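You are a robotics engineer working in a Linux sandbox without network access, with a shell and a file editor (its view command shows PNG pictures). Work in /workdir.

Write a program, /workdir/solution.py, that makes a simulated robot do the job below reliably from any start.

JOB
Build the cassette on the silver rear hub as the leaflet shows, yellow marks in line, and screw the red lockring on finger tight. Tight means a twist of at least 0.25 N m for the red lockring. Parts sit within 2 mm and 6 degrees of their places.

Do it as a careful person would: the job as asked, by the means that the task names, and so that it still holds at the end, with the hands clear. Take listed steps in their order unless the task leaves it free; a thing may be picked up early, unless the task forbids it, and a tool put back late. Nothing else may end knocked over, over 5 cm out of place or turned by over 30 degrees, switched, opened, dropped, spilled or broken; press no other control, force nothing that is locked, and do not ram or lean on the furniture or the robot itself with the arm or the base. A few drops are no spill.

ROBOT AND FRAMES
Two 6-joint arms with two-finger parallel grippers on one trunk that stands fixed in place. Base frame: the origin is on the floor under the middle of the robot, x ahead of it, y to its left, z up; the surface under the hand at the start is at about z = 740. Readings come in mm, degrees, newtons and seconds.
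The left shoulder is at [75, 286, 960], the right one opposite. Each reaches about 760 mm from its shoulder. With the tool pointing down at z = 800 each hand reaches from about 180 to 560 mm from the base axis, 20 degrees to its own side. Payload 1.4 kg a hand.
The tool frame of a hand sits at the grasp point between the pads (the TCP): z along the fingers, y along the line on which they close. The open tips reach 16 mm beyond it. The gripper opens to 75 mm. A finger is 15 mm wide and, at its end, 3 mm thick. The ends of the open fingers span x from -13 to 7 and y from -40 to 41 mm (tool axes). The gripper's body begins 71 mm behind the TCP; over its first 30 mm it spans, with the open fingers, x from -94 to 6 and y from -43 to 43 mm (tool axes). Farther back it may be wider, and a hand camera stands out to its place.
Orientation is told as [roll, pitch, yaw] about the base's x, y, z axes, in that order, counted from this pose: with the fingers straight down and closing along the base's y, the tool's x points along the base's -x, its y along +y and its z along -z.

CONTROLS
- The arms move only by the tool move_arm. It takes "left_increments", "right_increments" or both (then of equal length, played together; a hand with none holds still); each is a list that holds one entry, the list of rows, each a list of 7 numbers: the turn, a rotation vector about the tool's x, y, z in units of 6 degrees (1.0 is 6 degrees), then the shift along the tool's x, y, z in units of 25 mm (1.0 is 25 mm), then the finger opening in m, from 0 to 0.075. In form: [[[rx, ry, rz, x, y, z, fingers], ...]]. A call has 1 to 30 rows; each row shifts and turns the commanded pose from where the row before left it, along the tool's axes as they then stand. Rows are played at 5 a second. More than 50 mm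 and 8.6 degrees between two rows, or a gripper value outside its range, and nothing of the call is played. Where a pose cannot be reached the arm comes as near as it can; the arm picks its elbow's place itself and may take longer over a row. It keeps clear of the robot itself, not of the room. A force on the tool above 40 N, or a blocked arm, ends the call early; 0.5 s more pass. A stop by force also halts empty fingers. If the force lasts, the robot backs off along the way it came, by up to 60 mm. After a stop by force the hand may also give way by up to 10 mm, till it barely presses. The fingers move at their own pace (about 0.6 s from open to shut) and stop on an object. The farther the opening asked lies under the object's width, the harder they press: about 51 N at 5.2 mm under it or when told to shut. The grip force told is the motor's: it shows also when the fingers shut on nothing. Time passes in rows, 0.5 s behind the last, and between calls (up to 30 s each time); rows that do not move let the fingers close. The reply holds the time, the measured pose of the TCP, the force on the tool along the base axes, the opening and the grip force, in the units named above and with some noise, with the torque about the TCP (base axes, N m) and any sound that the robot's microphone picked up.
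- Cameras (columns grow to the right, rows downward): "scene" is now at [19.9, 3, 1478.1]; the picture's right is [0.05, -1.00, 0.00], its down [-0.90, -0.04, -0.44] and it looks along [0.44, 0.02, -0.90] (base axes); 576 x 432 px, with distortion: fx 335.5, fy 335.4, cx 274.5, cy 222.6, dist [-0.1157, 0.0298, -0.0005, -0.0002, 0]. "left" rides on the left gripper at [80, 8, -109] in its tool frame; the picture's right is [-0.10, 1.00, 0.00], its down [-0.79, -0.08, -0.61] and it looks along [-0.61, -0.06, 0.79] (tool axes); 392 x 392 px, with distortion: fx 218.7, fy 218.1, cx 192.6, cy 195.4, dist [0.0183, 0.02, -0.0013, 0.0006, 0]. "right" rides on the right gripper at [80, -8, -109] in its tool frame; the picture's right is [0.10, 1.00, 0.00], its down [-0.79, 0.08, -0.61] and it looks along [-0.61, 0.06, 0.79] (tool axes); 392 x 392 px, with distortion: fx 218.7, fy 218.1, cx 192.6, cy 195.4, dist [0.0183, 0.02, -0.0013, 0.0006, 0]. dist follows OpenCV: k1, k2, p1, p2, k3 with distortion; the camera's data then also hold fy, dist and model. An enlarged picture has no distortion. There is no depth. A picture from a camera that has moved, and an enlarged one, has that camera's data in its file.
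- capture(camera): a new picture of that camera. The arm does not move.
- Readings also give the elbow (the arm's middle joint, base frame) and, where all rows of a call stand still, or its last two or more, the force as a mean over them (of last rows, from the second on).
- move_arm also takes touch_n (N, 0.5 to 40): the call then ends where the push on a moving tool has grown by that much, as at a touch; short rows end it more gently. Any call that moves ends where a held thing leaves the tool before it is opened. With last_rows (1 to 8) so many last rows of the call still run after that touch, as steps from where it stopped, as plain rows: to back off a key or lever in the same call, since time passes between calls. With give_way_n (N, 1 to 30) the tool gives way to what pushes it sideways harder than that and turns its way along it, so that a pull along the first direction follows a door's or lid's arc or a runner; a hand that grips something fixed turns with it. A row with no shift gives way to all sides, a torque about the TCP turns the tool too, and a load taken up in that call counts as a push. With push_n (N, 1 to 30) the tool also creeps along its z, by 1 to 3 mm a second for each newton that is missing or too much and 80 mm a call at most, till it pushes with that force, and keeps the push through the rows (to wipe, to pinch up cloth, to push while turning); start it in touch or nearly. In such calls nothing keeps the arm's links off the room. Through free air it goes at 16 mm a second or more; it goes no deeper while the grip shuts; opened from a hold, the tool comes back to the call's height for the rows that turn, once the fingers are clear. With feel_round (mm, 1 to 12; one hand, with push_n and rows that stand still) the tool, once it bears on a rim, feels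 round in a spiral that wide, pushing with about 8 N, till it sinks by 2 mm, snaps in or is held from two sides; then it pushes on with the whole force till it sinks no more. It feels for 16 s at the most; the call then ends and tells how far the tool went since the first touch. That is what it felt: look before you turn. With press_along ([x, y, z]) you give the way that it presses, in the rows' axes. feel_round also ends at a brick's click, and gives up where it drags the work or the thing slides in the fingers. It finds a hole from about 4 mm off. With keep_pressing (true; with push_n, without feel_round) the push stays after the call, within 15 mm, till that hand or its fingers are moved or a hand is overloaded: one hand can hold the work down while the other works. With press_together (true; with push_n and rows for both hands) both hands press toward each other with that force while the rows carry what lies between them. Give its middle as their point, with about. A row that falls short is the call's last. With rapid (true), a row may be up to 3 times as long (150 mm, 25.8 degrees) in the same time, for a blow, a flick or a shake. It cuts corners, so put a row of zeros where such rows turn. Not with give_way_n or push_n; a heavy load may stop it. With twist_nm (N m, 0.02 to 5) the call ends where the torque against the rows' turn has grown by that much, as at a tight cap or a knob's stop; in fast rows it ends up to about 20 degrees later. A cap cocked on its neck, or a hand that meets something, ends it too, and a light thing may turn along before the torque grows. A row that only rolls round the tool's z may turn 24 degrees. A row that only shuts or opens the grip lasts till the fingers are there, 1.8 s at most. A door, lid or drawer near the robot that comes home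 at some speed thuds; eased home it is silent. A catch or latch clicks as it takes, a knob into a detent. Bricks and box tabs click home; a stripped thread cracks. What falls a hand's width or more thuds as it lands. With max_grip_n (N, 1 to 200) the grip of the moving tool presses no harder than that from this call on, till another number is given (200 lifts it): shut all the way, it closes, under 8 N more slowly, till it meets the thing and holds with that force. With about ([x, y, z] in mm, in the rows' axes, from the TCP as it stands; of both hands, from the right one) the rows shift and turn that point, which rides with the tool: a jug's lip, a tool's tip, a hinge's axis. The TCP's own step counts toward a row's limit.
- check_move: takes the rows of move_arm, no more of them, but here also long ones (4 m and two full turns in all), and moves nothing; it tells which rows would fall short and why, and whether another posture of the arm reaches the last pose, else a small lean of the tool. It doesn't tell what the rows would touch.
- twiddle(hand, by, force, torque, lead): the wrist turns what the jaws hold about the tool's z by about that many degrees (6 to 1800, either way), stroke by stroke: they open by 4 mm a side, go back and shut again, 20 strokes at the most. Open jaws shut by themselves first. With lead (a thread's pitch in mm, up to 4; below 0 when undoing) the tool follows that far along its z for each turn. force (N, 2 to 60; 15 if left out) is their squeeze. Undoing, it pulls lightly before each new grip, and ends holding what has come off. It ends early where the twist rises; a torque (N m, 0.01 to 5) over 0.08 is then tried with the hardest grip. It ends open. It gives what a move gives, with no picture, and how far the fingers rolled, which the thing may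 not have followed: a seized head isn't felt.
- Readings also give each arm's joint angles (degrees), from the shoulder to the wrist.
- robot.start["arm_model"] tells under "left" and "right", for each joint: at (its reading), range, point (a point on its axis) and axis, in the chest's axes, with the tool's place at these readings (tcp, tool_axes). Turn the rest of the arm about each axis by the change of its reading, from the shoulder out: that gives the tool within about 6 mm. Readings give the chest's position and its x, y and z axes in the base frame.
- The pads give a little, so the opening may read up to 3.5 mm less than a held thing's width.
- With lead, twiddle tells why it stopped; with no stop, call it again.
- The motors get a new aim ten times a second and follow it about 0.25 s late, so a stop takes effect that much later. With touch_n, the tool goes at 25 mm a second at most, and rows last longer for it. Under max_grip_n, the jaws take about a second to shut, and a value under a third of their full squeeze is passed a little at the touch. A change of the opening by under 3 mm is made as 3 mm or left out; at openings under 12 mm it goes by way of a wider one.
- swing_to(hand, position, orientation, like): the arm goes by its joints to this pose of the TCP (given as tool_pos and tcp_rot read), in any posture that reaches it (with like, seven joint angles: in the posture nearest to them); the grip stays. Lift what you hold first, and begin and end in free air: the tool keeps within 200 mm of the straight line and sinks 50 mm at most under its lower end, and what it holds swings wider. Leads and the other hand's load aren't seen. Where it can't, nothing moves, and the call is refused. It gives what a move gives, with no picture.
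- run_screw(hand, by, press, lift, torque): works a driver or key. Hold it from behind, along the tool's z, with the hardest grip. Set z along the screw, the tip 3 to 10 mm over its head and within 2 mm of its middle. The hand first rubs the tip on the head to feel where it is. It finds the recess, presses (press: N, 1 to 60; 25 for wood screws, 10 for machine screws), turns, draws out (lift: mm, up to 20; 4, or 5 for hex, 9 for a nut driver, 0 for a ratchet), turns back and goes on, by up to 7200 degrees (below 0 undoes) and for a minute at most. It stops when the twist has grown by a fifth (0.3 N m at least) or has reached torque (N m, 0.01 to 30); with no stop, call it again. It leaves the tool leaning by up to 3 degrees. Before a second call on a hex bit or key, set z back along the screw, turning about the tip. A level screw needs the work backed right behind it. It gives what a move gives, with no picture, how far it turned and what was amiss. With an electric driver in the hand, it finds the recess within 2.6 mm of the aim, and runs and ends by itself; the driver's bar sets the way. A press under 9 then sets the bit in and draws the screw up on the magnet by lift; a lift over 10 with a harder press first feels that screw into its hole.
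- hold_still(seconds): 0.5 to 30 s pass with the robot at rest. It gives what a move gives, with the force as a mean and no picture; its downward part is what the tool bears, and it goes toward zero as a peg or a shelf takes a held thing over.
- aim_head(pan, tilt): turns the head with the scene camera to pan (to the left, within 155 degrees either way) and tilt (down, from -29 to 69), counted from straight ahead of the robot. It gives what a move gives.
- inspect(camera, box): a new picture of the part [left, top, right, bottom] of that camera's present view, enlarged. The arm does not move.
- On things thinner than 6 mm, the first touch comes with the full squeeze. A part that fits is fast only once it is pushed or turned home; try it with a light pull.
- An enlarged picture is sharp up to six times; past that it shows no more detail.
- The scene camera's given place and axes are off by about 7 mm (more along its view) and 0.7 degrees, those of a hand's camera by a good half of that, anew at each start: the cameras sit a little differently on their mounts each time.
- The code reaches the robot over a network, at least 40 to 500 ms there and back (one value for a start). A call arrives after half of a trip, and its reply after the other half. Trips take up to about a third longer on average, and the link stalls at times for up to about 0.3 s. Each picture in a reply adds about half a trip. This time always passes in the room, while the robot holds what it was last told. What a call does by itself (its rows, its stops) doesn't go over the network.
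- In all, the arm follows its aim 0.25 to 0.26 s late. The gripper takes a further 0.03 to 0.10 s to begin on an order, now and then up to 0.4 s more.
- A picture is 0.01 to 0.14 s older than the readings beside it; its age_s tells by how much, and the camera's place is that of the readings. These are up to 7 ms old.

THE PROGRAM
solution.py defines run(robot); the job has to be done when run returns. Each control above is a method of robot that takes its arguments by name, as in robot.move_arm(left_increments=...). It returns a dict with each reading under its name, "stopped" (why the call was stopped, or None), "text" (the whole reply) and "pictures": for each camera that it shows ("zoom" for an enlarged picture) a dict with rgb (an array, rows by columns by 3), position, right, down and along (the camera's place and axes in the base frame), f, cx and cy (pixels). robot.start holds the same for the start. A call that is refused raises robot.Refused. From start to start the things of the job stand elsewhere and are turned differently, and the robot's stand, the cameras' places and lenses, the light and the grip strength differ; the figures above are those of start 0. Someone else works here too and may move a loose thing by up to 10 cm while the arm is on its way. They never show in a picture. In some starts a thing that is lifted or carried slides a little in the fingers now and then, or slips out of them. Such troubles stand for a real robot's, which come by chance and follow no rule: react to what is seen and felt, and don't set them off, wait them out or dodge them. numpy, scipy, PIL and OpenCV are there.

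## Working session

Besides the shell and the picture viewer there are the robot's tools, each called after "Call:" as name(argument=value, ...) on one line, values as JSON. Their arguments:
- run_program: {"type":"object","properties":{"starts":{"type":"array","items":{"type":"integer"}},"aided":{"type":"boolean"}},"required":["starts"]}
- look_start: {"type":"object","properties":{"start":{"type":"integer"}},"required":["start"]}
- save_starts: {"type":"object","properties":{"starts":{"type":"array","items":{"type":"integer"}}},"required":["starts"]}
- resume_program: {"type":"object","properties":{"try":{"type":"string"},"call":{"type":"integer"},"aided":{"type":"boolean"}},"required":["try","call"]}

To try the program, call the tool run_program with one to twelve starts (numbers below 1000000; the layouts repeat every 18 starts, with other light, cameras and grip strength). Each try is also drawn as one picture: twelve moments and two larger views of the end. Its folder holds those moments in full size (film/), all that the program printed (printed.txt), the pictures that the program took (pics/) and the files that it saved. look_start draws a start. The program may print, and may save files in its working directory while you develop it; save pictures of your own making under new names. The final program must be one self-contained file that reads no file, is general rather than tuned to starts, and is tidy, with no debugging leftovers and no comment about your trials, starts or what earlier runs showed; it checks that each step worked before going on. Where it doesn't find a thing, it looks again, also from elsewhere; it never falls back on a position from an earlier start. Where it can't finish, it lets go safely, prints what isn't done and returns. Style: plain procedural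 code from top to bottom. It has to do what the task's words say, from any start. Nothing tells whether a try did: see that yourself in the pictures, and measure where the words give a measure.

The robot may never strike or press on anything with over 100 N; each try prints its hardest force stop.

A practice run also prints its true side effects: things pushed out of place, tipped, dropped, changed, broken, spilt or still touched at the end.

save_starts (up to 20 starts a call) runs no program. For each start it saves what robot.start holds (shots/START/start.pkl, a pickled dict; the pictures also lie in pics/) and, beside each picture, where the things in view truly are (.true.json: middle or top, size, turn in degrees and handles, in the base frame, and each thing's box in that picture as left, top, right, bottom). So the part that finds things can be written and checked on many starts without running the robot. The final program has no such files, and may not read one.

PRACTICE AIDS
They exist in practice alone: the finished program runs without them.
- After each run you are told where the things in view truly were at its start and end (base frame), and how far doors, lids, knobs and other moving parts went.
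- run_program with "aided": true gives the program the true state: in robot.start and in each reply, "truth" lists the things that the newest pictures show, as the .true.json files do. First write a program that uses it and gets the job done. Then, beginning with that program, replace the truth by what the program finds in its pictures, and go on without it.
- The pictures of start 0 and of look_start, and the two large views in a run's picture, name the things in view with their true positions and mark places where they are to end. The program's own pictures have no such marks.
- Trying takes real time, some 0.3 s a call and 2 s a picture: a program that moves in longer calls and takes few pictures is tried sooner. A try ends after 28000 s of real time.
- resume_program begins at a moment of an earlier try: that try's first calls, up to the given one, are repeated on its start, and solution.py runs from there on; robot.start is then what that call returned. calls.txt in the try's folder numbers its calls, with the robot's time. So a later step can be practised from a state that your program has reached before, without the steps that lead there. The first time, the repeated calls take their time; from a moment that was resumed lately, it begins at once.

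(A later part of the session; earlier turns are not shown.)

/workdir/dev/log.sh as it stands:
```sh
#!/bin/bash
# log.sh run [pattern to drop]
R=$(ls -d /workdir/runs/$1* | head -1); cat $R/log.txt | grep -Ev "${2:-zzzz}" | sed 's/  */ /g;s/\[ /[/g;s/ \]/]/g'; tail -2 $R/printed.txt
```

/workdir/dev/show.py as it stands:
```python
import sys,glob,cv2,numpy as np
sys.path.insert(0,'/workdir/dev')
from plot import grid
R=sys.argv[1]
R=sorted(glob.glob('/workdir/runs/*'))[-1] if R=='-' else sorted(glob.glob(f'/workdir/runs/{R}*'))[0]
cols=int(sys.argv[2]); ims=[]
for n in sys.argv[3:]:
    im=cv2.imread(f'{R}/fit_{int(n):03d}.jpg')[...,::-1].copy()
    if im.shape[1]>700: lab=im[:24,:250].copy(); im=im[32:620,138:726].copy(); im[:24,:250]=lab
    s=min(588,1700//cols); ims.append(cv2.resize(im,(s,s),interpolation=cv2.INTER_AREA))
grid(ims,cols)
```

```bash
cd /workdir; dev/log.sh 021 'hub scene|CHECKPOINT (picked|hover)|mark 0.00 [1-9]|settled' | cut -c1-220;N=$(ls runs/021_start1/fit_*.jpg | wc -l); python3 dev/show.py 021 4 $((N-6)) $((N-5)) $((N-4)) $((N-3)) $((N-2)) $((N-1)) $N
```

```text
[627 0s] PART lockring right 30.09 25.00 [13.9 64.2 0.5]
[629 0s] hub hand #2 0.73 [-1. -0.5 0.6] [-0.2 -0.1 -0.2]
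[630 0s] hub hand #3 0.72 [-0.1 -0.3 -0.5] [-0.1 -0.1 0.1]
[632 1001s] sight #4 0.94 [-1.5 -1.3 -0.3] [0. 0.5 -0.]
[634 1002s] sight #5 0.76 [-0.8 -0.3 0.3] [-0.2 0.3 -0.]
[636 1006s] sight #6 0.68 [0.1 0.5 0.6] [-0.1 0.2 0.]
[636 1006s] close_in [-0.5 -1.1 0.1] [-0.3 0.5 -0.]
[638 1010s] sight #7 0.71 [-0. 1.1 -0.1] [-0. 0. 0.]
[638 1010s] close_in [-0.5 -0.1 -0.7] [-0.2 0.3 -0.3]
[640 1013s] sight #8 0.74 [-0.3 -0.8 -0.2] [0. 0. 0.]
[640 1013s] close_in [-0.3 -0.8 0.2] [-0.1 -0.1 0.]
[642 1018s] picked 37.90 [-0.3 -0.4 -1.5]
[644 1022s] hub hand #9 0.63 [-2.2 0.3 0.5] [-0.8 0.3 -0.3]
[646 1022s] held #12 0.62 [-0.2 0. 0.3] [1. 0.2 0.]
[646 1022s] on hub [-2. 2. 33.8] [-1.9 0.2 0.4]
[648 1030s] hub hand #13 0.53 [1.2 -0.4 0.2] [-0.1 0.2 -0.]
[650 1030s] held #16 0.69 [0.5 0.3 -0.3] [-0.3 -0.2 0.]
[650 1030s] on hub [0.7 0.4 11.7] [0.3 0.2 -0.1]
[652 1034s] hub hand #17 0.54 [-0. -0.5 0.3] [-0.1 0. -0.1]
[654 1034s] held #20 0.72 [-0.3 -0.2 0.2] [0.2 0.1 -0.]
[654 1034s] on hub [0.1 -0. 2.3] [-0.1 -0.2 0.1]
[655 1039s] lower -5 [-0.4 0.2 1.6] [-0.3 0.2 0.1] [-1.4 -1. 0.2]
[656 1039s] hub hand #21 0.53 [0.2 -0. -0.6] [-0.1 -0.1 -0.1]
[658 1039s] held #24 0.71 [0. -0. -0.] [-0.2 0.4 0.]
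[658 1039s] on hub [0.1 -0. 2.3] [-0.1 -0.2 0.1]
    ^^^^^^^^^^^
ValueError: not enough values to unpack (expected 2, got 1)
```

View /workdir/pics/a.png

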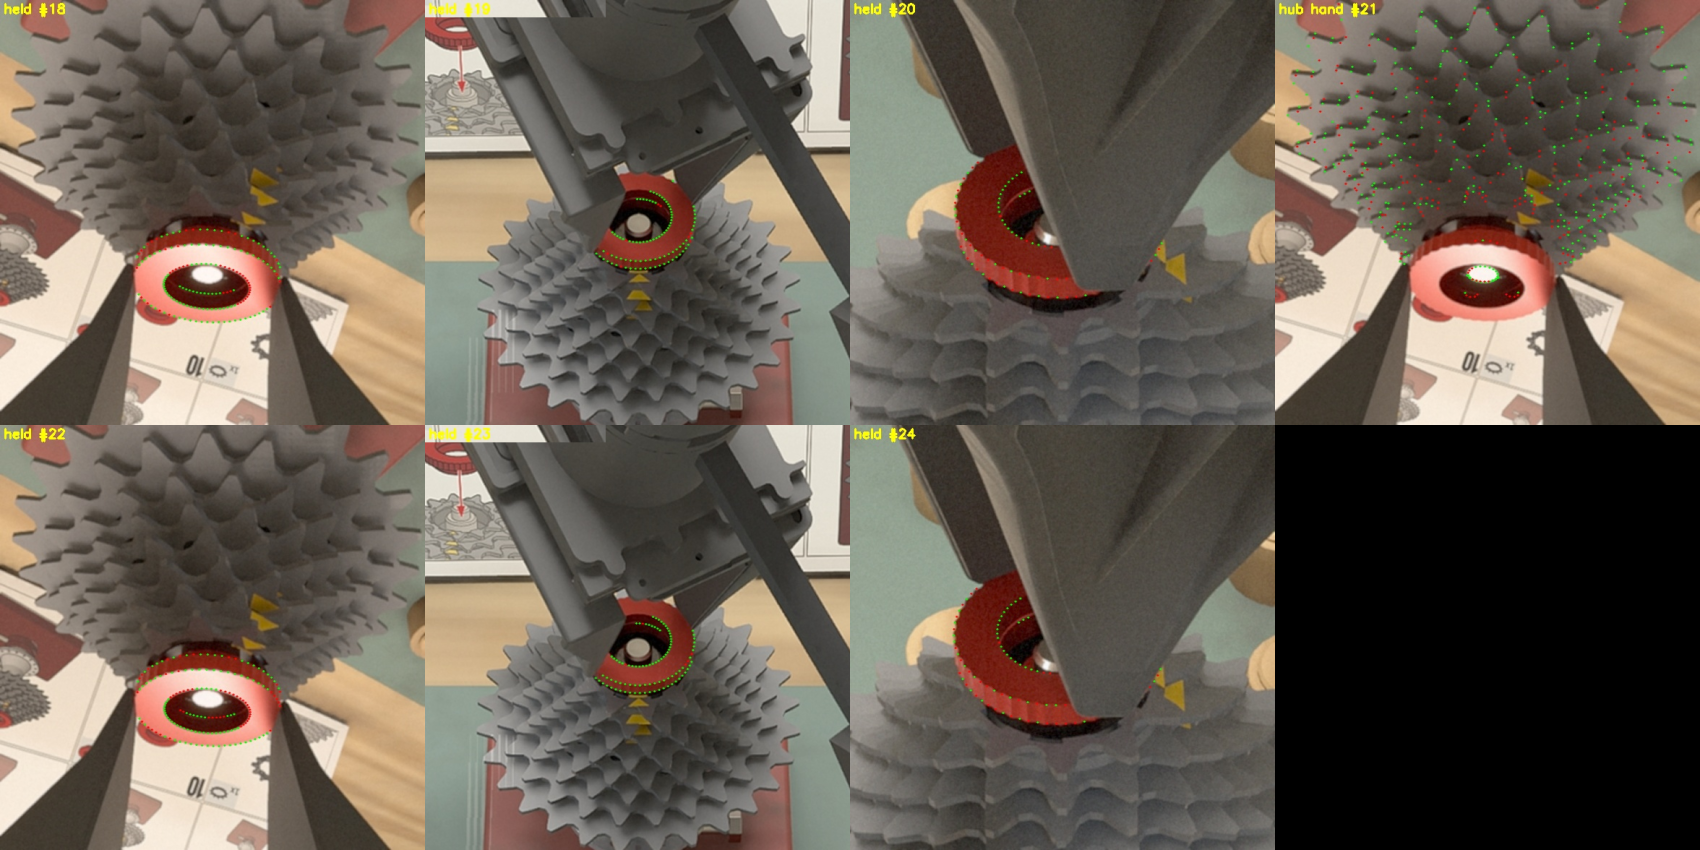

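```bash
cd /workdir; ls dev dev/src; wc -l dev/src/*; cat dev/mk.sh
```

```text
dev:
base.py
dv.py
e1.py
e2.py
e3.py
e4.py
e5.py
e6.py
e7.py
e8.py
ed.py
fake.py
harness.py
kin.py
log.sh
meas.py
mk.sh
mont.py
mot0.py
pairs.py
plans.py
plot.py
show.py
src
steps.py
vis0.py

dev/src:
10_geom.py
20_vision.py
30_shapes.py
40_arms.py
50_looking.py
60_travel.py
70_grasps.py
80_picking.py
85_placing.py
   98 dev/src/10_geom.py
  186 dev/src/20_vision.py
  211 dev/src/30_shapes.py
  187 dev/src/40_arms.py
  203 dev/src/50_looking.py
  103 dev/src/60_travel.py
  145 dev/src/70_grasps.py
   67 dev/src/80_picking.py
  123 dev/src/85_placing.py
 1323 total
#!/bin/bash
# mk.sh experiment.py [checkpoint file]
cd /workdir; for f in dev/src/*.py; do cat $f; echo; echo; done > solution.py; cat dev/harness.py dev/steps.py $1 >> solution.py
if [ -n "$2" ]; then echo "STATE='$(cat $2)'" >> solution.py; fi; python3 -m py_compile solution.py
```

```bash
cd /workdir/dev/src; cat 10_geom* 20_vision*
```

```text
from functools import cache
from itertools import product
from types import SimpleNamespace

import cv2
import numpy as np
from scipy.signal import fftconvolve
from scipy.spatial.transform import Rotation

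# ---------------------------------------------------------------- geometry
# Lengths are in mm and angles in degrees. A pose is a pair (position, axes).

UP = np.array([0.0, 0.0, 1.0])
HAND_DOWN = np.diag([-1.0, 1.0, -1.0])
SIDE = {"left": 1, "right": -1}
OTHER = {"left": "right", "right": "left"}


class Trouble(Exception):
    """A step that could not be completed."""


def turn(vector):
    return Rotation.from_rotvec(np.asarray(vector, float), degrees=True).as_matrix()


def turn_vector(axes):
    return Rotation.from_matrix(axes).as_rotvec(degrees=True)


def about(axis, angle):
    c, s = np.cos(np.radians(angle)), np.sin(np.radians(angle))
    i, j = {"x": (1, 2), "y": (2, 0), "z": (0, 1)}[axis]
    axes = np.eye(3)
    axes[i, i], axes[i, j], axes[j, i], axes[j, j] = c, -s, s, c
    return axes


def norm(vector):
    return float(np.linalg.norm(vector))


def unit(vector):
    return vector / np.linalg.norm(vector, axis=-1, keepdims=True)


def wrap(angle):
    return (angle + 180) % 360 - 180


def bearing(vector):
    return float(np.degrees(np.arctan2(vector[1], vector[0])))


def polar(radius, angle, z=0.0):
    angle = np.radians(angle)
    return np.stack(np.broadcast_arrays(radius * np.cos(angle), radius * np.sin(angle), z), -1).astype(float)


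def compose(a, b):
    return a[0] + a[1] @ b[0], a[1] @ b[1]


def inverse(a):
    return -a[1].T @ a[0], a[1].T


def relative(a, b):
    """Pose b in the frame of pose a."""
    return compose(inverse(a), b)


def shifted(pose, shift):
    return pose[0] + shift, pose[1]


def turned(pose, rotation, centre):
    return centre + rotation @ (pose[0] - centre), rotation @ pose[1]


def between(a, b, share):
    return a[0] + (b[0] - a[0]) * share, turn(turn_vector(b[1] @ a[1].T) * share) @ a[1]


def levelling(axes):
    """The least rotation that stands the z of these axes upright."""
    axis = np.cross(axes[:, 2], UP)
    return turn(axis / max(norm(axis), 1e-9) * tilt_of(axes))


def tilt_of(axes):
    return float(np.degrees(np.arccos(np.clip(axes[2, 2], -1, 1))))


def heading(axes):
    return bearing((levelling(axes) @ axes)[:, 0])


# ---------------------------------------------------------------- fitting outlines to pictures
# A view is a picture with its camera's pose (columns: right, down, along).
# An outline is a function of the eye's place in a thing's own frame. It gives rows of
# edge point (3), edge direction (3), weight (1) for the edges that can be seen from there.


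def camera_pose(picture):
    axes = np.column_stack([picture["right"], picture["down"], picture["along"]])
    return np.array(picture["position"], float), Rotation.from_matrix(axes).as_matrix()


def make_view(picture, pose):
    return {"pose": pose, "f": np.array([picture["f"], picture.get("fy", picture["f"])]),
            "centre": np.array([picture["cx"], picture["cy"]]), "dist": picture.get("dist"),
            "image": np.asarray(picture["rgb"], np.float32), "hidden": None}


def project(view, points):
    local = (points - view["pose"][0]) @ view["pose"][1]
    flat = local[..., :2] / np.maximum(local[..., 2:], 1.0)
    if view["dist"] is not None:
        r2 = np.minimum((flat ** 2).sum(-1, keepdims=True), 2.0)
        flat = flat * (1 + view["dist"][0] * r2 + view["dist"][1] * r2 ** 2)
    return flat * view["f"] + view["centre"]


def in_picture(view, pixels, margin):
    size = np.array(view["image"].shape[1::-1]) - 1
    return ((pixels >= margin) & (pixels <= size - margin)).all(-1)


def sample(image, pixels):
    pixels = pixels.astype(np.float32)
    return cv2.remap(image, pixels[..., 0], pixels[..., 1], cv2.INTER_LINEAR, borderMode=cv2.BORDER_REPLICATE)


def colours(view, pose, points):
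    """The colours seen at points that are given in the frame of pose."""
    pixels = project(view, points @ pose[1].T + pose[0])
    return sample(view["image"], pixels.reshape(-1, pixels.shape[-2], 2)).reshape(*points.shape[:-1], 3)


def projected_edges(view, outline, pose):
    """World points, pixels, image normals and weights of the outline's edges within the picture."""
    edges = outline((view["pose"][0] - pose[0]) @ pose[1])
    points = edges[:, :3] @ pose[1].T + pose[0]
    pixels = project(view, points)
    along = project(view, points + 0.01 * edges[:, 3:6] @ pose[1].T) - pixels
    normals = unit(along[:, ::-1] * [1, -1] + 1e-12)
    keep = in_picture(view, pixels, 3) & (edges[:, 6] > 0)
    if view["hidden"]:
        keep &= ~view["hidden"](points)
    return points[keep], pixels[keep], normals[keep], edges[keep, 6]


def nearest_edges(view, pixels, normals, reach):
    """Distance along each normal to the clearest edge nearby, and how sure that edge is (0 to 1)."""
    steps = np.arange(-reach - 2.5, reach + 2.6, 0.5)
    line = pixels[:, None] + steps[:, None] * normals[:, None]
    side = normals[:, None, ::-1] * [1, -1]
    profile = sum(sample(view["image"], line + k * side) for k in (-1, 0, 1)) / 3
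    kernel = np.arange(-4, 5) * np.exp(-0.5 * (np.arange(-4, 5) / 1.6) ** 2)
    slope = cv2.filter2D(profile, -1, (kernel / (kernel @ np.arange(-2, 2.1, 0.5)))[None])
    slope = np.linalg.norm(slope, axis=2) / np.sqrt(1.0 + profile.mean(2) / 40)
    left, middle, right = slope[:, 3:-5], slope[:, 4:-4], slope[:, 5:-3]
    peaks = np.where((middle >= left) & (middle > right), middle, 0)
    best = (np.sqrt(peaks) * np.exp(-0.5 * (steps[4:-4] / reach) ** 2)).argmax(1)
    rows = np.arange(len(best))
    a, b, c = left[rows, best], middle[rows, best], right[rows, best]
    offset = steps[4:-4][best] + 0.25 * np.clip((a - c) / np.minimum(a - 2 * b + c, -1e-6), -2, 2)
    return offset, np.clip((peaks[rows, best] - 1.2) / 3.0, 0, 1)


def refine(views, outline, pose, slack, reaches=(6, 4, 2.5, 1.5), anchor=None):
    """Fit a pose to the edges in the views. Slack is how far it may lie from anchor, along
    and about the anchor's axes. Gives the pose and the share of the outline that was matched."""
    anchor = anchor or pose
    frame = np.kron(np.eye(2), anchor[1].T)
    stiffness = frame.T @ np.diag(1.0 / np.asarray(slack, float) ** 2) @ frame
    share = 0.0
    for reach in reaches:
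        blocks = []
        for view in views:
            points, pixels, normals, weights = projected_edges(view, outline, pose)
            if len(points) < 8:
                continue
            offsets, sure = nearest_edges(view, pixels, normals, reach)
            pull = np.column_stack([((project(view, points + step) - pixels) * normals).sum(1) * 100
                                    for step in np.eye(3) * 0.01])
            blocks.append(np.column_stack([pull, np.radians(np.cross(points - pose[0], pull)), offsets, sure, weights]))
        if not blocks:
            return pose, 0.0
        blocks = np.vstack(blocks)
        slopes, offsets, sure, weights = blocks[:, :6], blocks[:, 6], blocks[:, 7], blocks[:, 8]
        away = np.r_[pose[0] - anchor[0], turn_vector(pose[1] @ anchor[1].T)]
        step = np.zeros(6)
        for spread in np.geomspace(reach, max(reach / 5, 0.35), 6):
            trust = sure * weights / (1 + ((offsets - slopes @ step) / spread) ** 2) ** 1.5
            weighted = slopes.T * trust / (1 + spread) ** 2
            step = np.linalg.solve(weighted @ slopes + stiffness, weighted @ offsets - stiffness @ away)
        pose = pose[0] + step[:3], turn(step[3:]) @ pose[1]
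        share = float((weights * sure * (np.abs(offsets - slopes @ step) < 0.8)).sum() / weights.sum())
    return pose, share


def edge_maps(view):
    """Half-size maps of edge strength for twelve edge directions."""
    if "edge maps" not in view:
        image = cv2.GaussianBlur(view["image"], (0, 0), 1.0)
        scale = 8 * np.sqrt(1.0 + image.mean(2, keepdims=True) / 40)
        dx, dy = cv2.Sobel(image, -1, 1, 0) / scale, cv2.Sobel(image, -1, 0, 1) / scale
        xx, xy, yy = (dx * dx).sum(2), (dx * dy).sum(2), (dy * dy).sum(2)
        total = xx + yy + 1e-6
        maps = []
        for c, s, _ in polar(1, np.arange(0, 180, 15)):
            part = (c * c * xx + 2 * c * s * xy + s * s * yy) / total
            strength = (part ** 4 * total / (total + 6.0)).astype(np.float32)
            maps.append(cv2.GaussianBlur(strength, (0, 0), 1.2)[::2, ::2])
        view["edge maps"] = np.array(maps)
    return view["edge maps"]


def direction_bins(normals):
    return np.round(np.arctan2(normals[:, 1], normals[:, 0]) / np.radians(15)).astype(int) % 12


def search(view, outline, guesses, span, keep=4):
    """Slide each guessed pose across the line of sight by up to span; give the best few."""
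    eye = view["pose"][0]
    depth = (guesses[0][0] - eye) @ view["pose"][1][:, 2]
    reach = int(span * view["f"][0] / depth / 2) + 1
    maps = np.pad(edge_maps(view), ((0, 0), (reach, reach), (reach, reach)))
    found = []
    for pose in guesses:
        _, pixels, normals, weights = projected_edges(view, outline, pose)
        if len(pixels) < 8:
            continue
        picks = np.linspace(0, len(pixels) - 1, min(len(pixels), 200)).astype(int)
        bins, cells = direction_bins(normals), np.round(pixels / 2).astype(int)
        score = sum(weights[i] * maps[bins[i], cells[i, 1]:cells[i, 1] + 2 * reach + 1,
                                      cells[i, 0]:cells[i, 0] + 2 * reach + 1] for i in picks)
        row, column = np.unravel_index(score.argmax(), score.shape)
        sight = (pose[0] - eye) @ view["pose"][1]
        moved = sight + np.r_[2 * (np.array([column, row]) - reach) * sight[2] / view["f"], 0]
        swing = turn(view["pose"][1] @ np.degrees(np.cross(unit(sight), unit(moved))))
        found.append((score.max() / weights[picks].sum(), (eye + view["pose"][1] @ moved, swing @ pose[1])))
    return [pose for _, pose in sorted(found, key=lambda item: -item[0])[:keep]]


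def triangulate(views, outline, pose, eye, span):
    """Slide the pose along the line of sight from eye to where all the views agree best."""
    shifts = np.arange(-span, span + 0.1, 0.3)[:, None] * unit(pose[0] - eye)
    score = np.zeros(len(shifts))
    for view in views:
        points, _, normals, weights = projected_edges(view, outline, pose)
        maps = edge_maps(view)
        cells = np.round(project(view, points + shifts[:, None]) / 2).astype(int).clip(0, np.array(maps.shape[:0:-1]) - 1)
        score += maps[direction_bins(normals), cells[..., 1], cells[..., 0]] @ weights
    return shifted(pose, shifts[score.argmax()])


def guesses_round(view, pose, depth, tilt, spin):
    """Poses spread along the line of sight, tipped toward the eye, and spun about their z."""
    sight = unit(pose[0] - view["pose"][0])
    across = unit(np.cross(sight, pose[1][:, 2]))

    def spread(span, step):
        count = int(np.ceil(span / step - 0.5))
        return np.arange(-count, count + 1) * step

    distance = norm(pose[0] - view["pose"][0])
    return [(pose[0] + d * sight, turn(t * across) @ turn(r * sight) @ pose[1] @ about("z", s))
            for d in spread(depth, 0.03 * distance) for t in spread(tilt, 2.5)
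            for r in spread(tilt, 4.0) for s in spread(spin, 3.5)]


def locate(views, outline, pose, slack, span, depth=0.0, tilt=0.0, spin=0.0):
    """Search for the outline near pose in each view, then fit it to all of them."""
    starts = [pose]
    for view in views:
        found = search(view, outline, guesses_round(view, pose, depth, tilt, spin), span)
        starts += [triangulate(views, outline, start, view["pose"][0], 1.5 * span) if views[1:] else start for start in found]
    fits = [refine(views, outline, start, slack, (6, 4, 4, 2.5, 1.5), pose) for start in starts]
    return max(fits, key=lambda fit: fit[1])
```

```bash
cd /workdir/dev/src; cat 30_shapes* 40_arms*
```

```text
# ---------------------------------------------------------------- the shapes of the things
# A part's frame lies in the middle of its top face, with z up and x toward its yellow mark.
# The hub's frame lies in the middle of the freehub's top rim, with x toward its yellow stripe.

SPROCKETS = (28, 24, 21, 19, 17, 15, 13, 11)
LIGHTENING_HOLES = {28: (38.25, 3.8), 24: (34.25, 3.9), 21: (31.2, 3.25), 19: (29.18, 2.1)}
LEAFLET_ORDER = [28] + [kind for teeth in SPROCKETS[1:-1] for kind in ("spacer", teeth)] + [11, "lockring"]
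FREEHUB_LENGTH = 33.35
AXLE_HEIGHT = 8.2
RIBS = [(22.5, 7.3)] + [(middle, 9.8) for middle in range(60, 301, 40)] + [(337.5, 7.3)]


def name_of(kind):
    return f"{kind}-tooth sprocket" if kind in SPROCKETS else kind


def pitch_radius(teeth):
    return 6.35 / np.sin(np.pi / teeth)


def radius_of(kind):
    return {"spacer": 21.5, "lockring": 20.0}.get(kind) or pitch_radius(kind) + 2


def height_of(kind):
    return {"spacer": 2.85, "lockring": 10.0, 11: 4.8}.get(kind, 1.8)


def rim_height_of(kind):
    return {"spacer": 3.0, "lockring": 4.5}.get(kind, 1.8)


def stack_top(stack):
    """The height in the hub's frame that these parts reach on it."""
    return sum(height_of(kind) for kind in stack) - FREEHUB_LENGTH


def stack_levels(stack):
    return [(kind, stack_top(stack[:count + 1])) for count, kind in enumerate(stack)]


def segment(a, b, count, weight=1.0):
    a, b = np.asarray(a, float), np.asarray(b, float)
    points = a + (b - a) * (np.arange(count)[:, None] + 0.5) / count
    return np.column_stack([points, np.tile(unit(b - a), (count, 1)), np.full(count, weight)])


def arc(radius, z, count, weight=1.0, middle=0.0, half=180.0, centre=(0, 0, 0)):
    angles = middle + half * ((np.arange(count) + 0.5) * 2 / count - 1)
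    return np.column_stack([polar(radius, angles, z) + centre, polar(1, angles + 90), np.full(count, weight)])


def flanks(eye, radius, top, bottom, count):
    """The two side lines of an upright cylinder."""
    half = np.degrees(np.arccos(min(radius / max(norm(eye[:2]), 1e-6), 1)))
    return np.vstack([segment(polar(radius, bearing(eye) + a, top), polar(radius, bearing(eye) + a, bottom), count)
                      for a in (-half, half)])


def behind_cylinder(points, eye, radius, top, bottom):
    """Which points are hidden from the eye by an upright cylinder round the z axis."""
    sight = eye - points
    rise = np.where(np.abs(sight[:, 2]) < 1e-6, 1e-6, sight[:, 2])
    ends = np.sort([(bottom - points[:, 2]) / rise, (top - points[:, 2]) / rise], axis=0).clip(0, 1)
    closest = -(points[:, :2] * sight[:, :2]).sum(1) / ((sight[:, :2] ** 2).sum(1) + 1e-9)
    nearest = points[:, :2] + sight[:, :2] * closest.clip(ends[0], ends[1])[:, None]
    return (ends[1] - ends[0] > 1e-3) & (np.linalg.norm(nearest, axis=1) < radius)


def without(edges, hidden):
    return np.column_stack([edges[:, :6], edges[:, 6] * ~hidden])


@cache
def sprocket_outline(teeth):
    pitch, backward = 360 / teeth, [1, 1, 1, -1, -1, -1, 1]
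    angles = 90 + pitch * (0.5 + np.arange(teeth)[:, None] + [-0.305, -0.075, 0.075, 0.305, 0.5])
    corners = polar(pitch_radius(teeth) - 2.8 / teeth + np.array([-2.43, 3.02, 3.02, -2.43, -3.63]), angles)
    if teeth == 11:
        corners[:, [0, 3]] += 0.25 * (corners[:, [1, 2]] - corners[:, [0, 3]])
    rim = [segment(tooth[a], tooth[a + 1], count) for tooth in corners for a, count in ((0, 3), (1, 1), (2, 3))]
    if teeth > 11:
        rim += [segment(tooth[3], tooth[4], 1) for tooth in corners]
        rim += [segment(tooth[4], after[0], 1) for tooth, after in zip(corners, np.roll(corners, -1, 0))]
    count = sum(len(rows) for rows in rim)
    if teeth in LIGHTENING_HOLES:
        circle, radius = LIGHTENING_HOLES[teeth]
        rim += [arc(radius, 0, 8, centre=polar(circle, angle)) * backward for angle in range(15, 360, 30)]
    bore = [arc(16.2, 0, 2, 1.0, angle, 7) for angle in range(0, 360, 40)]
    bore += [arc(17.66, 0, 2, 1.0, angle, 7) for angle, _ in RIBS]
    rim = np.vstack(rim + [np.vstack(bore) * backward])
    outward = np.cross(rim[:, 3:6], UP)

    def outline(eye):
        facing = ((eye - rim[:, :3]) * outward).sum(1) > 0
        under = rim[:count][facing[:count]] - [0, 0, 1.8, 0, 0, 0, 0.4]
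        return np.vstack([np.column_stack([rim[:, :6], np.where(facing, 0.5, 1.0)]), under])

    return outline


def ring_outline(outer, inner, thickness, depth):
    def outline(eye):
        near = bearing(eye)
        side = 1.0 if norm(eye[:2]) > 0.45 * eye[2] else 0.0
        return np.vstack([arc(outer, 0, 36, 1.0, near + 180, 90), arc(outer, 0, 36, 0.5, near, 90),
                          arc(outer, -thickness, 30, side, near, 75), arc(inner, 0, 30, 1.0, near, 90),
                          arc(inner, 0, 30, 0.5, near + 180, 90), arc(inner, -depth, 16, 0.5 * side, near + 180, 45)])

    return outline


def part_outline(kind):
    if kind == "spacer":
        return ring_outline(21.45, 17.6, 2.1, 2.2)
    if kind == "lockring":
        return ring_outline(19.68, 11.58, 4.4, 5.2)
    return sprocket_outline(kind)


def on_hub_outline(kind, height):
    """A part's outline without what the hub hides when the part's top face is at this height on it."""
    part = part_outline(kind)

    def outline(eye):
        edges = part(eye)
        hidden = behind_cylinder(edges[:, :3], eye, 18.2, -height, -height - FREEHUB_LENGTH)
        return without(edges, hidden | behind_cylinder(edges[:, :3], eye, 5.5, AXLE_HEIGHT - height, -height - 20))

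    return outline


def hub_outline(stack):
    """The hub with these parts on it."""
    top = np.vstack([arc(4.06, 8.18, 20), arc(7.52, 2.26, 24), arc(14.58, 0, 40, 0.7), arc(15.47, 0, 40)]
                    + [arc(17.3, -0.9, 3, 1.0, middle, 0.8 * half) for middle, half in RIBS])
    stripe = np.vstack([segment(polar(15.47, a, 0), polar(15.47, a, -15.15), 6) for a in (-13.2, 13.2)]
                       + [arc(15.47, -15.15, 5, 1.0, 0, 11)])
    flange = np.vstack([arc(29, -38, 60), arc(20.47, -33.6, 40)]
                       + [arc(1.1, -38, 5, 0.7, centre=polar(24.93, a)) for a in np.arange(16) * 22.5])
    sprockets = [(kind, level) for kind, level in stack_levels(stack) if kind in SPROCKETS]
    solids = [(4.9, 7.5, 0), (15.3, -0.2, -FREEHUB_LENGTH), (20.0, -33.8, -38)]
    solids += [(radius_of(kind) - 4, level - 0.4, level - 1.4) for kind, level in sprockets]
    solids += [(21.0, level - 0.2, level - 2.6) for kind, level in stack_levels(stack)[-2:] if kind == "spacer"]

    def outline(eye):
        edges = [top, arc(4.85, 7.44, 10, 0.5, bearing(eye) + 180, 70)]
        if abs(bearing(eye)) < 40:
            edges.append(stripe)
        lower = [] if stack else [flange]
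        for kind, level in sprockets:
            rows = sprocket_outline(kind)(eye - level * UP) + [0, 0, level, 0, 0, 0, 0]
            near = rows[:, :2] @ unit(eye[:2]) > -5
            rows[:, 6] *= np.where(near, 0.7, 0.3)
            lower.append(rows if kind == sprockets[-1][0] else rows[near & (np.hypot(*rows[:, :2].T) > radius_of(kind) - 7)][::2])
        lower = np.vstack(lower)
        edges = np.vstack(edges + [lower[~behind_cylinder(lower[:, :3], eye, 17.5, 0, -FREEHUB_LENGTH)]])
        for solid in solids:
            edges = edges[~behind_cylinder(edges[:, :3], eye, *solid)]
        return edges

    return outline


def hidden_by_hand(tool, width, eye):
    """A test for the points that the fingers or the gripper's body hide from the eye."""
    eye = (eye - tool[0]) @ tool[1]

    def hidden(points):
        points = (points - tool[0]) @ tool[1]

        def crossing(axis, level):
            share = (level - points[:, axis]) / (eye[axis] - points[:, axis] + 1e-9)
            return (points + (eye - points) * np.where((share > -0.01) & (share < 1), share, 1e6)[:, None]).T

        x, y, _ = crossing(2, -62)
        found = (x > -94) & (x < 10) & (np.abs(y) < 46)
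        for side, (beyond, tip) in product((1, -1), ((0, 17), (3, 17), (8, -12), (15, -28))):
            x, _, z = crossing(1, side * (width / 2 + beyond))
            found |= (z < tip) & (z > -65) & (x < 8) & (x > 0.9 * (z - 16) - 6)
        return found

    return hidden


def hidden_by_part(kind, pose, eye):
    """A test for the points that a part hides from the eye."""
    eye = (eye - pose[0]) @ pose[1]

    def hidden(points):
        points = (points - pose[0]) @ pose[1]
        found = np.zeros(len(points), bool)
        for level in (0.5, -height_of(kind)):
            share = (level - points[:, 2]) / (eye[2] - points[:, 2])
            radius = np.linalg.norm((points + (eye - points) * share[:, None])[:, :2], axis=1)
            found |= (share > 0) & (radius < radius_of(kind) + 1) & (radius > (11 if kind == "lockring" else 16))
        return found

    return hidden


def finger_outline(eye):
    """The edges of the open fingers that the hand's own camera sees, in the tool's frame."""
    edges = []
    for side in (1, -1):
        ends = [((7, 40.33, 14.5), (7, 45.04, -12), 12, 1), ((7, 45.04, -12), (7, 52.3, -28), 12, 1),
                ((4.5, 37.5, 15.7), (-3.4, 37.5, 15.7), 6, 1), ((-4.4, 37.5, 15.7), (-23, 37.5, -6), 14, 1),
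                ((7, 38.9, 15.6), (7, 39.3, 15.6), 2, 3)]
        edges += [segment(np.multiply(a, (1, side, 1)), np.multiply(b, (1, side, 1)), count, weight)
                  for a, b, count, weight in ends]
    return np.vstack(edges)
# ---------------------------------------------------------------- the arms' geometry

JOINT_RANGE = np.array([[-148, 173], [-88, 118], [2, 175], [-88, 88], [2, 178], [-118, 118]], float)
UPPER_ARM, FOREARM, FOREARM_CRANK, WRIST_LINK = 264.0, 252.24, 13.761, 74.0
WRIST_TO_TCP = np.array([166.3, 0.0, -44.0])
WRIST_TO_TOOL = about("y", 90)
FULL_OPENING = 75.0
BODY, ARM = slice(12, None), slice(42, None)
JOINT_FRICTION = np.array([0.35, -0.7, 0.4, 0.5, 0.45, 0.4])


def shoulder_of(side):
    return np.array([60.0, 300.0 * side, 960.0])


def arm_at(side, joints):
    """The tool's pose at these joint angles, and the places of the elbow and the two wrist joints."""
    axes = about("z", -side * joints[0])
    shoulder = shoulder_of(side) + axes @ [20, 0, 0]
    axes = axes @ about("y", joints[1])
    elbow = shoulder + axes @ [0, 0, UPPER_ARM]
    axes = axes @ about("y", joints[2] - 90)
    pitch_joint = elbow + axes @ [245, 0, 60]
    axes = axes @ about("y", joints[3])
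    wrist = pitch_joint + axes @ [WRIST_LINK, 0, 0]
    axes = axes @ about("z", side * (joints[4] - 90)) @ about("x", -side * joints[5])
    return (wrist + axes @ WRIST_TO_TCP, axes @ WRIST_TO_TOOL), (elbow, pitch_joint, wrist)


def pose_at(side, joints):
    return arm_at(side, joints)[0]


def joints_for(side, pose):
    """The joint angles for a pose of the tool, and the room they leave to their limits."""
    axes = pose[1] @ WRIST_TO_TOOL.T
    wrist = pose[0] - axes @ WRIST_TO_TCP - shoulder_of(side)
    axes = about("z", -bearing(wrist)) @ axes
    pitch = np.arctan2(-axes[2, 0], axes[0, 0])
    yaw = np.degrees(np.arcsin(np.clip(axes[1, 0], -1, 1)))
    roll = np.degrees(np.arctan2(-axes[1, 2], axes[1, 1]))
    out = norm(wrist[:2]) - 20 - WRIST_LINK * np.cos(pitch)
    rise = wrist[2] + WRIST_LINK * np.sin(pitch)
    bend = np.arccos(np.clip((out ** 2 + rise ** 2 - UPPER_ARM ** 2 - FOREARM ** 2) / (2 * UPPER_ARM * FOREARM), -1, 1))
    lift = np.degrees(np.arctan2(out, rise) - np.arctan2(FOREARM * np.sin(bend), UPPER_ARM + FOREARM * np.cos(bend)))
    elbow = np.degrees(bend) + FOREARM_CRANK
    joints = np.array([-side * bearing(wrist), lift, elbow, wrap(np.degrees(pitch) - lift - elbow + 90),
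                       90 + side * yaw, -side * roll])
    room = min((joints - JOINT_RANGE[:, 0]).min(), (JOINT_RANGE[:, 1] - joints).min(),
               (UPPER_ARM + FOREARM - np.hypot(out, rise)) / 2 - 2, (norm(wrist[:2]) - 100) / 3)
    return joints, room


def leaning(azimuth, lean):
    """Tool axes with the fingers leaning from straight down toward azimuth, closing level."""
    return about("z", azimuth) @ about("y", -lean) @ HAND_DOWN


@cache
def hand_balls(side, opening):
    """Balls (middle and radius, in the tool's frame) that stand for the fingers, the gripper and its camera."""
    balls = [(x, s * (opening / 2 + y), z, y) for s in (1, -1)
             for x, z, y in ((5, 14, 2), (-3, 14, 2), (3, -10, 4), (-22, -10, 4), (-2, -35, 9), (-40, -35, 9))]
    balls += [(x, y, z, 3) for x in (-91, -68, -44, -20, 3) for y in (-40, 0, 40) for z in (-65, -98)]
    balls += [(-44, 0, z, 32) for z in (-120, -160)] + [(86, 9 * side, -118, 30), (35, 0, -115, 22)]
    return np.array(balls, float)


def arm_balls(side, joints, opening):
    (place, axes), (elbow, pitch_joint, wrist) = arm_at(side, joints)
    balls = hand_balls(side, opening)
    links = [elbow + (pitch_joint - elbow) * f for f in (0.25, 0.5, 0.75, 1.0)] + [wrist]
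    return np.vstack([np.column_stack([balls[:, :3] @ axes.T + place, balls[:, 3]]),
                      np.column_stack([links, np.full(len(links), 42.0)])])


def gap_to_posts(balls, posts):
    """The least gap between balls and upright posts, given as rows of x, y, top and radius."""
    beside = np.linalg.norm(balls[:, None, :2] - posts[:, :2], axis=2) - posts[:, 3]
    above = balls[:, None, 2] - posts[:, 2]
    gap = np.where((beside > 0) & (above > 0), np.hypot(beside, above), np.maximum(beside, above))
    return float((gap - balls[:, 3:]).min())


def gap_between(balls, others):
    return float((np.linalg.norm(balls[:, None, :3] - others[:, :3], axis=2) - balls[:, 3:] - others[:, 3]).min())


def gap_to_sight(balls, eye, target):
    """The least gap between balls and the line of sight from eye to target."""
    way = unit(target - eye)
    along = ((balls[:, :3] - eye) @ way).clip(0, norm(target - eye))
    return float((np.linalg.norm(balls[:, :3] - eye - along[:, None] * way, axis=1) - balls[:, 3]).min())


# ---------------------------------------------------------------- moving a hand
# A hand keeps the pose it was last told (aim), the pose it reads, and how its true pose
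# differs from the reading (shift, twist).


def new_hand(name):
    return SimpleNamespace(name=name, side=SIDE[name], aim=None, read=None, opening=FULL_OPENING, width=FULL_OPENING,
                           shift=np.zeros(3), twist=np.eye(3), errors=[], mount=None, held=None)


def note_readings(bench, reply):
    for hand in bench.hands.values():
        if hand.name + "_tool_pos" in reply:
            axes = Rotation.from_euler("xyz", reply[hand.name + "_tcp_rot"], degrees=True).as_matrix() @ HAND_DOWN
            hand.read = np.array(reply[hand.name + "_tool_pos"], float), axes
            hand.width = reply[hand.name + "_width"]
            hand.force = np.array(reply.get(hand.name + "_mean force", reply[hand.name + "_wrist_force"]), float)
            hand.torque = np.array(reply[hand.name + "_torque"], float)
    return reply


def true_pose(hand):
    return hand.read[0] + hand.shift, hand.twist @ hand.read[1]


def reading_for(hand, pose):
    return pose[0] - hand.shift, hand.twist.T @ pose[1]


def set_true_pose(hand, pose):
    hand.shift, hand.twist = pose[0] - hand.read[0], pose[1] @ hand.read[1].T
    hand.errors.insert(0, (true_joints(hand), hand.shift, hand.twist))


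def expect_error(hand, joints):
    """Take the hand to be off its reading as it was when it was seen in the posture most like this one."""
    if hand.errors:
        _, hand.shift, hand.twist = min(hand.errors, key=lambda error: norm(error[0] - joints) // 15)


def true_joints(hand):
    return joints_for(hand.side, true_pose(hand))[0]


def line(start, end, step=25.0, swing=5.0):
    """Poses along the straight way from start to end, one for each row."""
    count = max(1, int(np.ceil(max(norm(end[0] - start[0]) / step, norm(turn_vector(end[1] @ start[1].T)) / swing))))
    return [between(start, end, share) for share in np.arange(1, count + 1) / count]


def play(bench, hand, aims, opening=None, rest=0, **limits):
    """Lead the hand through these aims, one in each row, with one opening or one for each of them.
    Gives why it stopped early, if it did."""
    openings = np.broadcast_to(hand.opening if opening is None else opening, max(len(aims), 1))
    steps = [(aim, width) for start, end, width in zip([hand.aim] + aims, aims, openings)
             for aim in line(start, end, 48, 8.4)]
    steps += [(aims[-1] if aims else hand.aim, openings[-1])] * rest
    for first in range(0, len(steps), 30):
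        rows = []
        for aim, hand.opening in steps[first:first + 30]:
            shift, rotation = relative(hand.aim, aim)
            rows.append([float(v) for v in (*turn_vector(rotation) / 6, *shift / 25, hand.opening / 1000)])
            hand.aim = aim
        reply = note_readings(bench, bench.robot.move_arm(**{hand.name + "_increments": [rows]}, **limits))
        if reply["stopped"]:
            hand.aim = hand.read
            return reply["stopped"]
    return None


def glide(bench, hand, pose, opening=None, step=25.0, swing=5.0, rest=1, **limits):
    """Move the hand straight to a true pose."""
    return play(bench, hand, line(hand.aim, reading_for(hand, pose), step, swing), opening, rest, **limits)


def trembling(hand, aims, strengths):
    """The same aims with a tremble of the joints on them, about as large as friction lets them trail."""
    return [pose_at(hand.side, joints_for(hand.side, aim)[0] + JOINT_FRICTION * strength * (-1) ** row)
            for row, (aim, strength) in enumerate(zip(aims, np.broadcast_to(strengths, len(aims))))]


def settle(bench, hand, pose, step=8.0, trust=0.6):
    """Move to a true pose and shake the joints' friction out there. The reading then tells where the aim lies."""
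    way = line(hand.aim, reading_for(hand, pose), step, 3.0)
    aims = trembling(hand, way + way[-1:] * 11, np.r_[np.full(len(way) - 1, 1.8), np.linspace(1.8, 0.6, 12)])
    stopped = play(bench, hand, aims + way[-1:])
    if stopped:
        raise Trouble(f"the {hand.name} hand was stopped: {stopped}")
    note("settled", hand.read[0] - hand.aim[0], turn_vector(hand.read[1] @ hand.aim[1].T))
    hand.aim = between(hand.aim, hand.read, trust)
```

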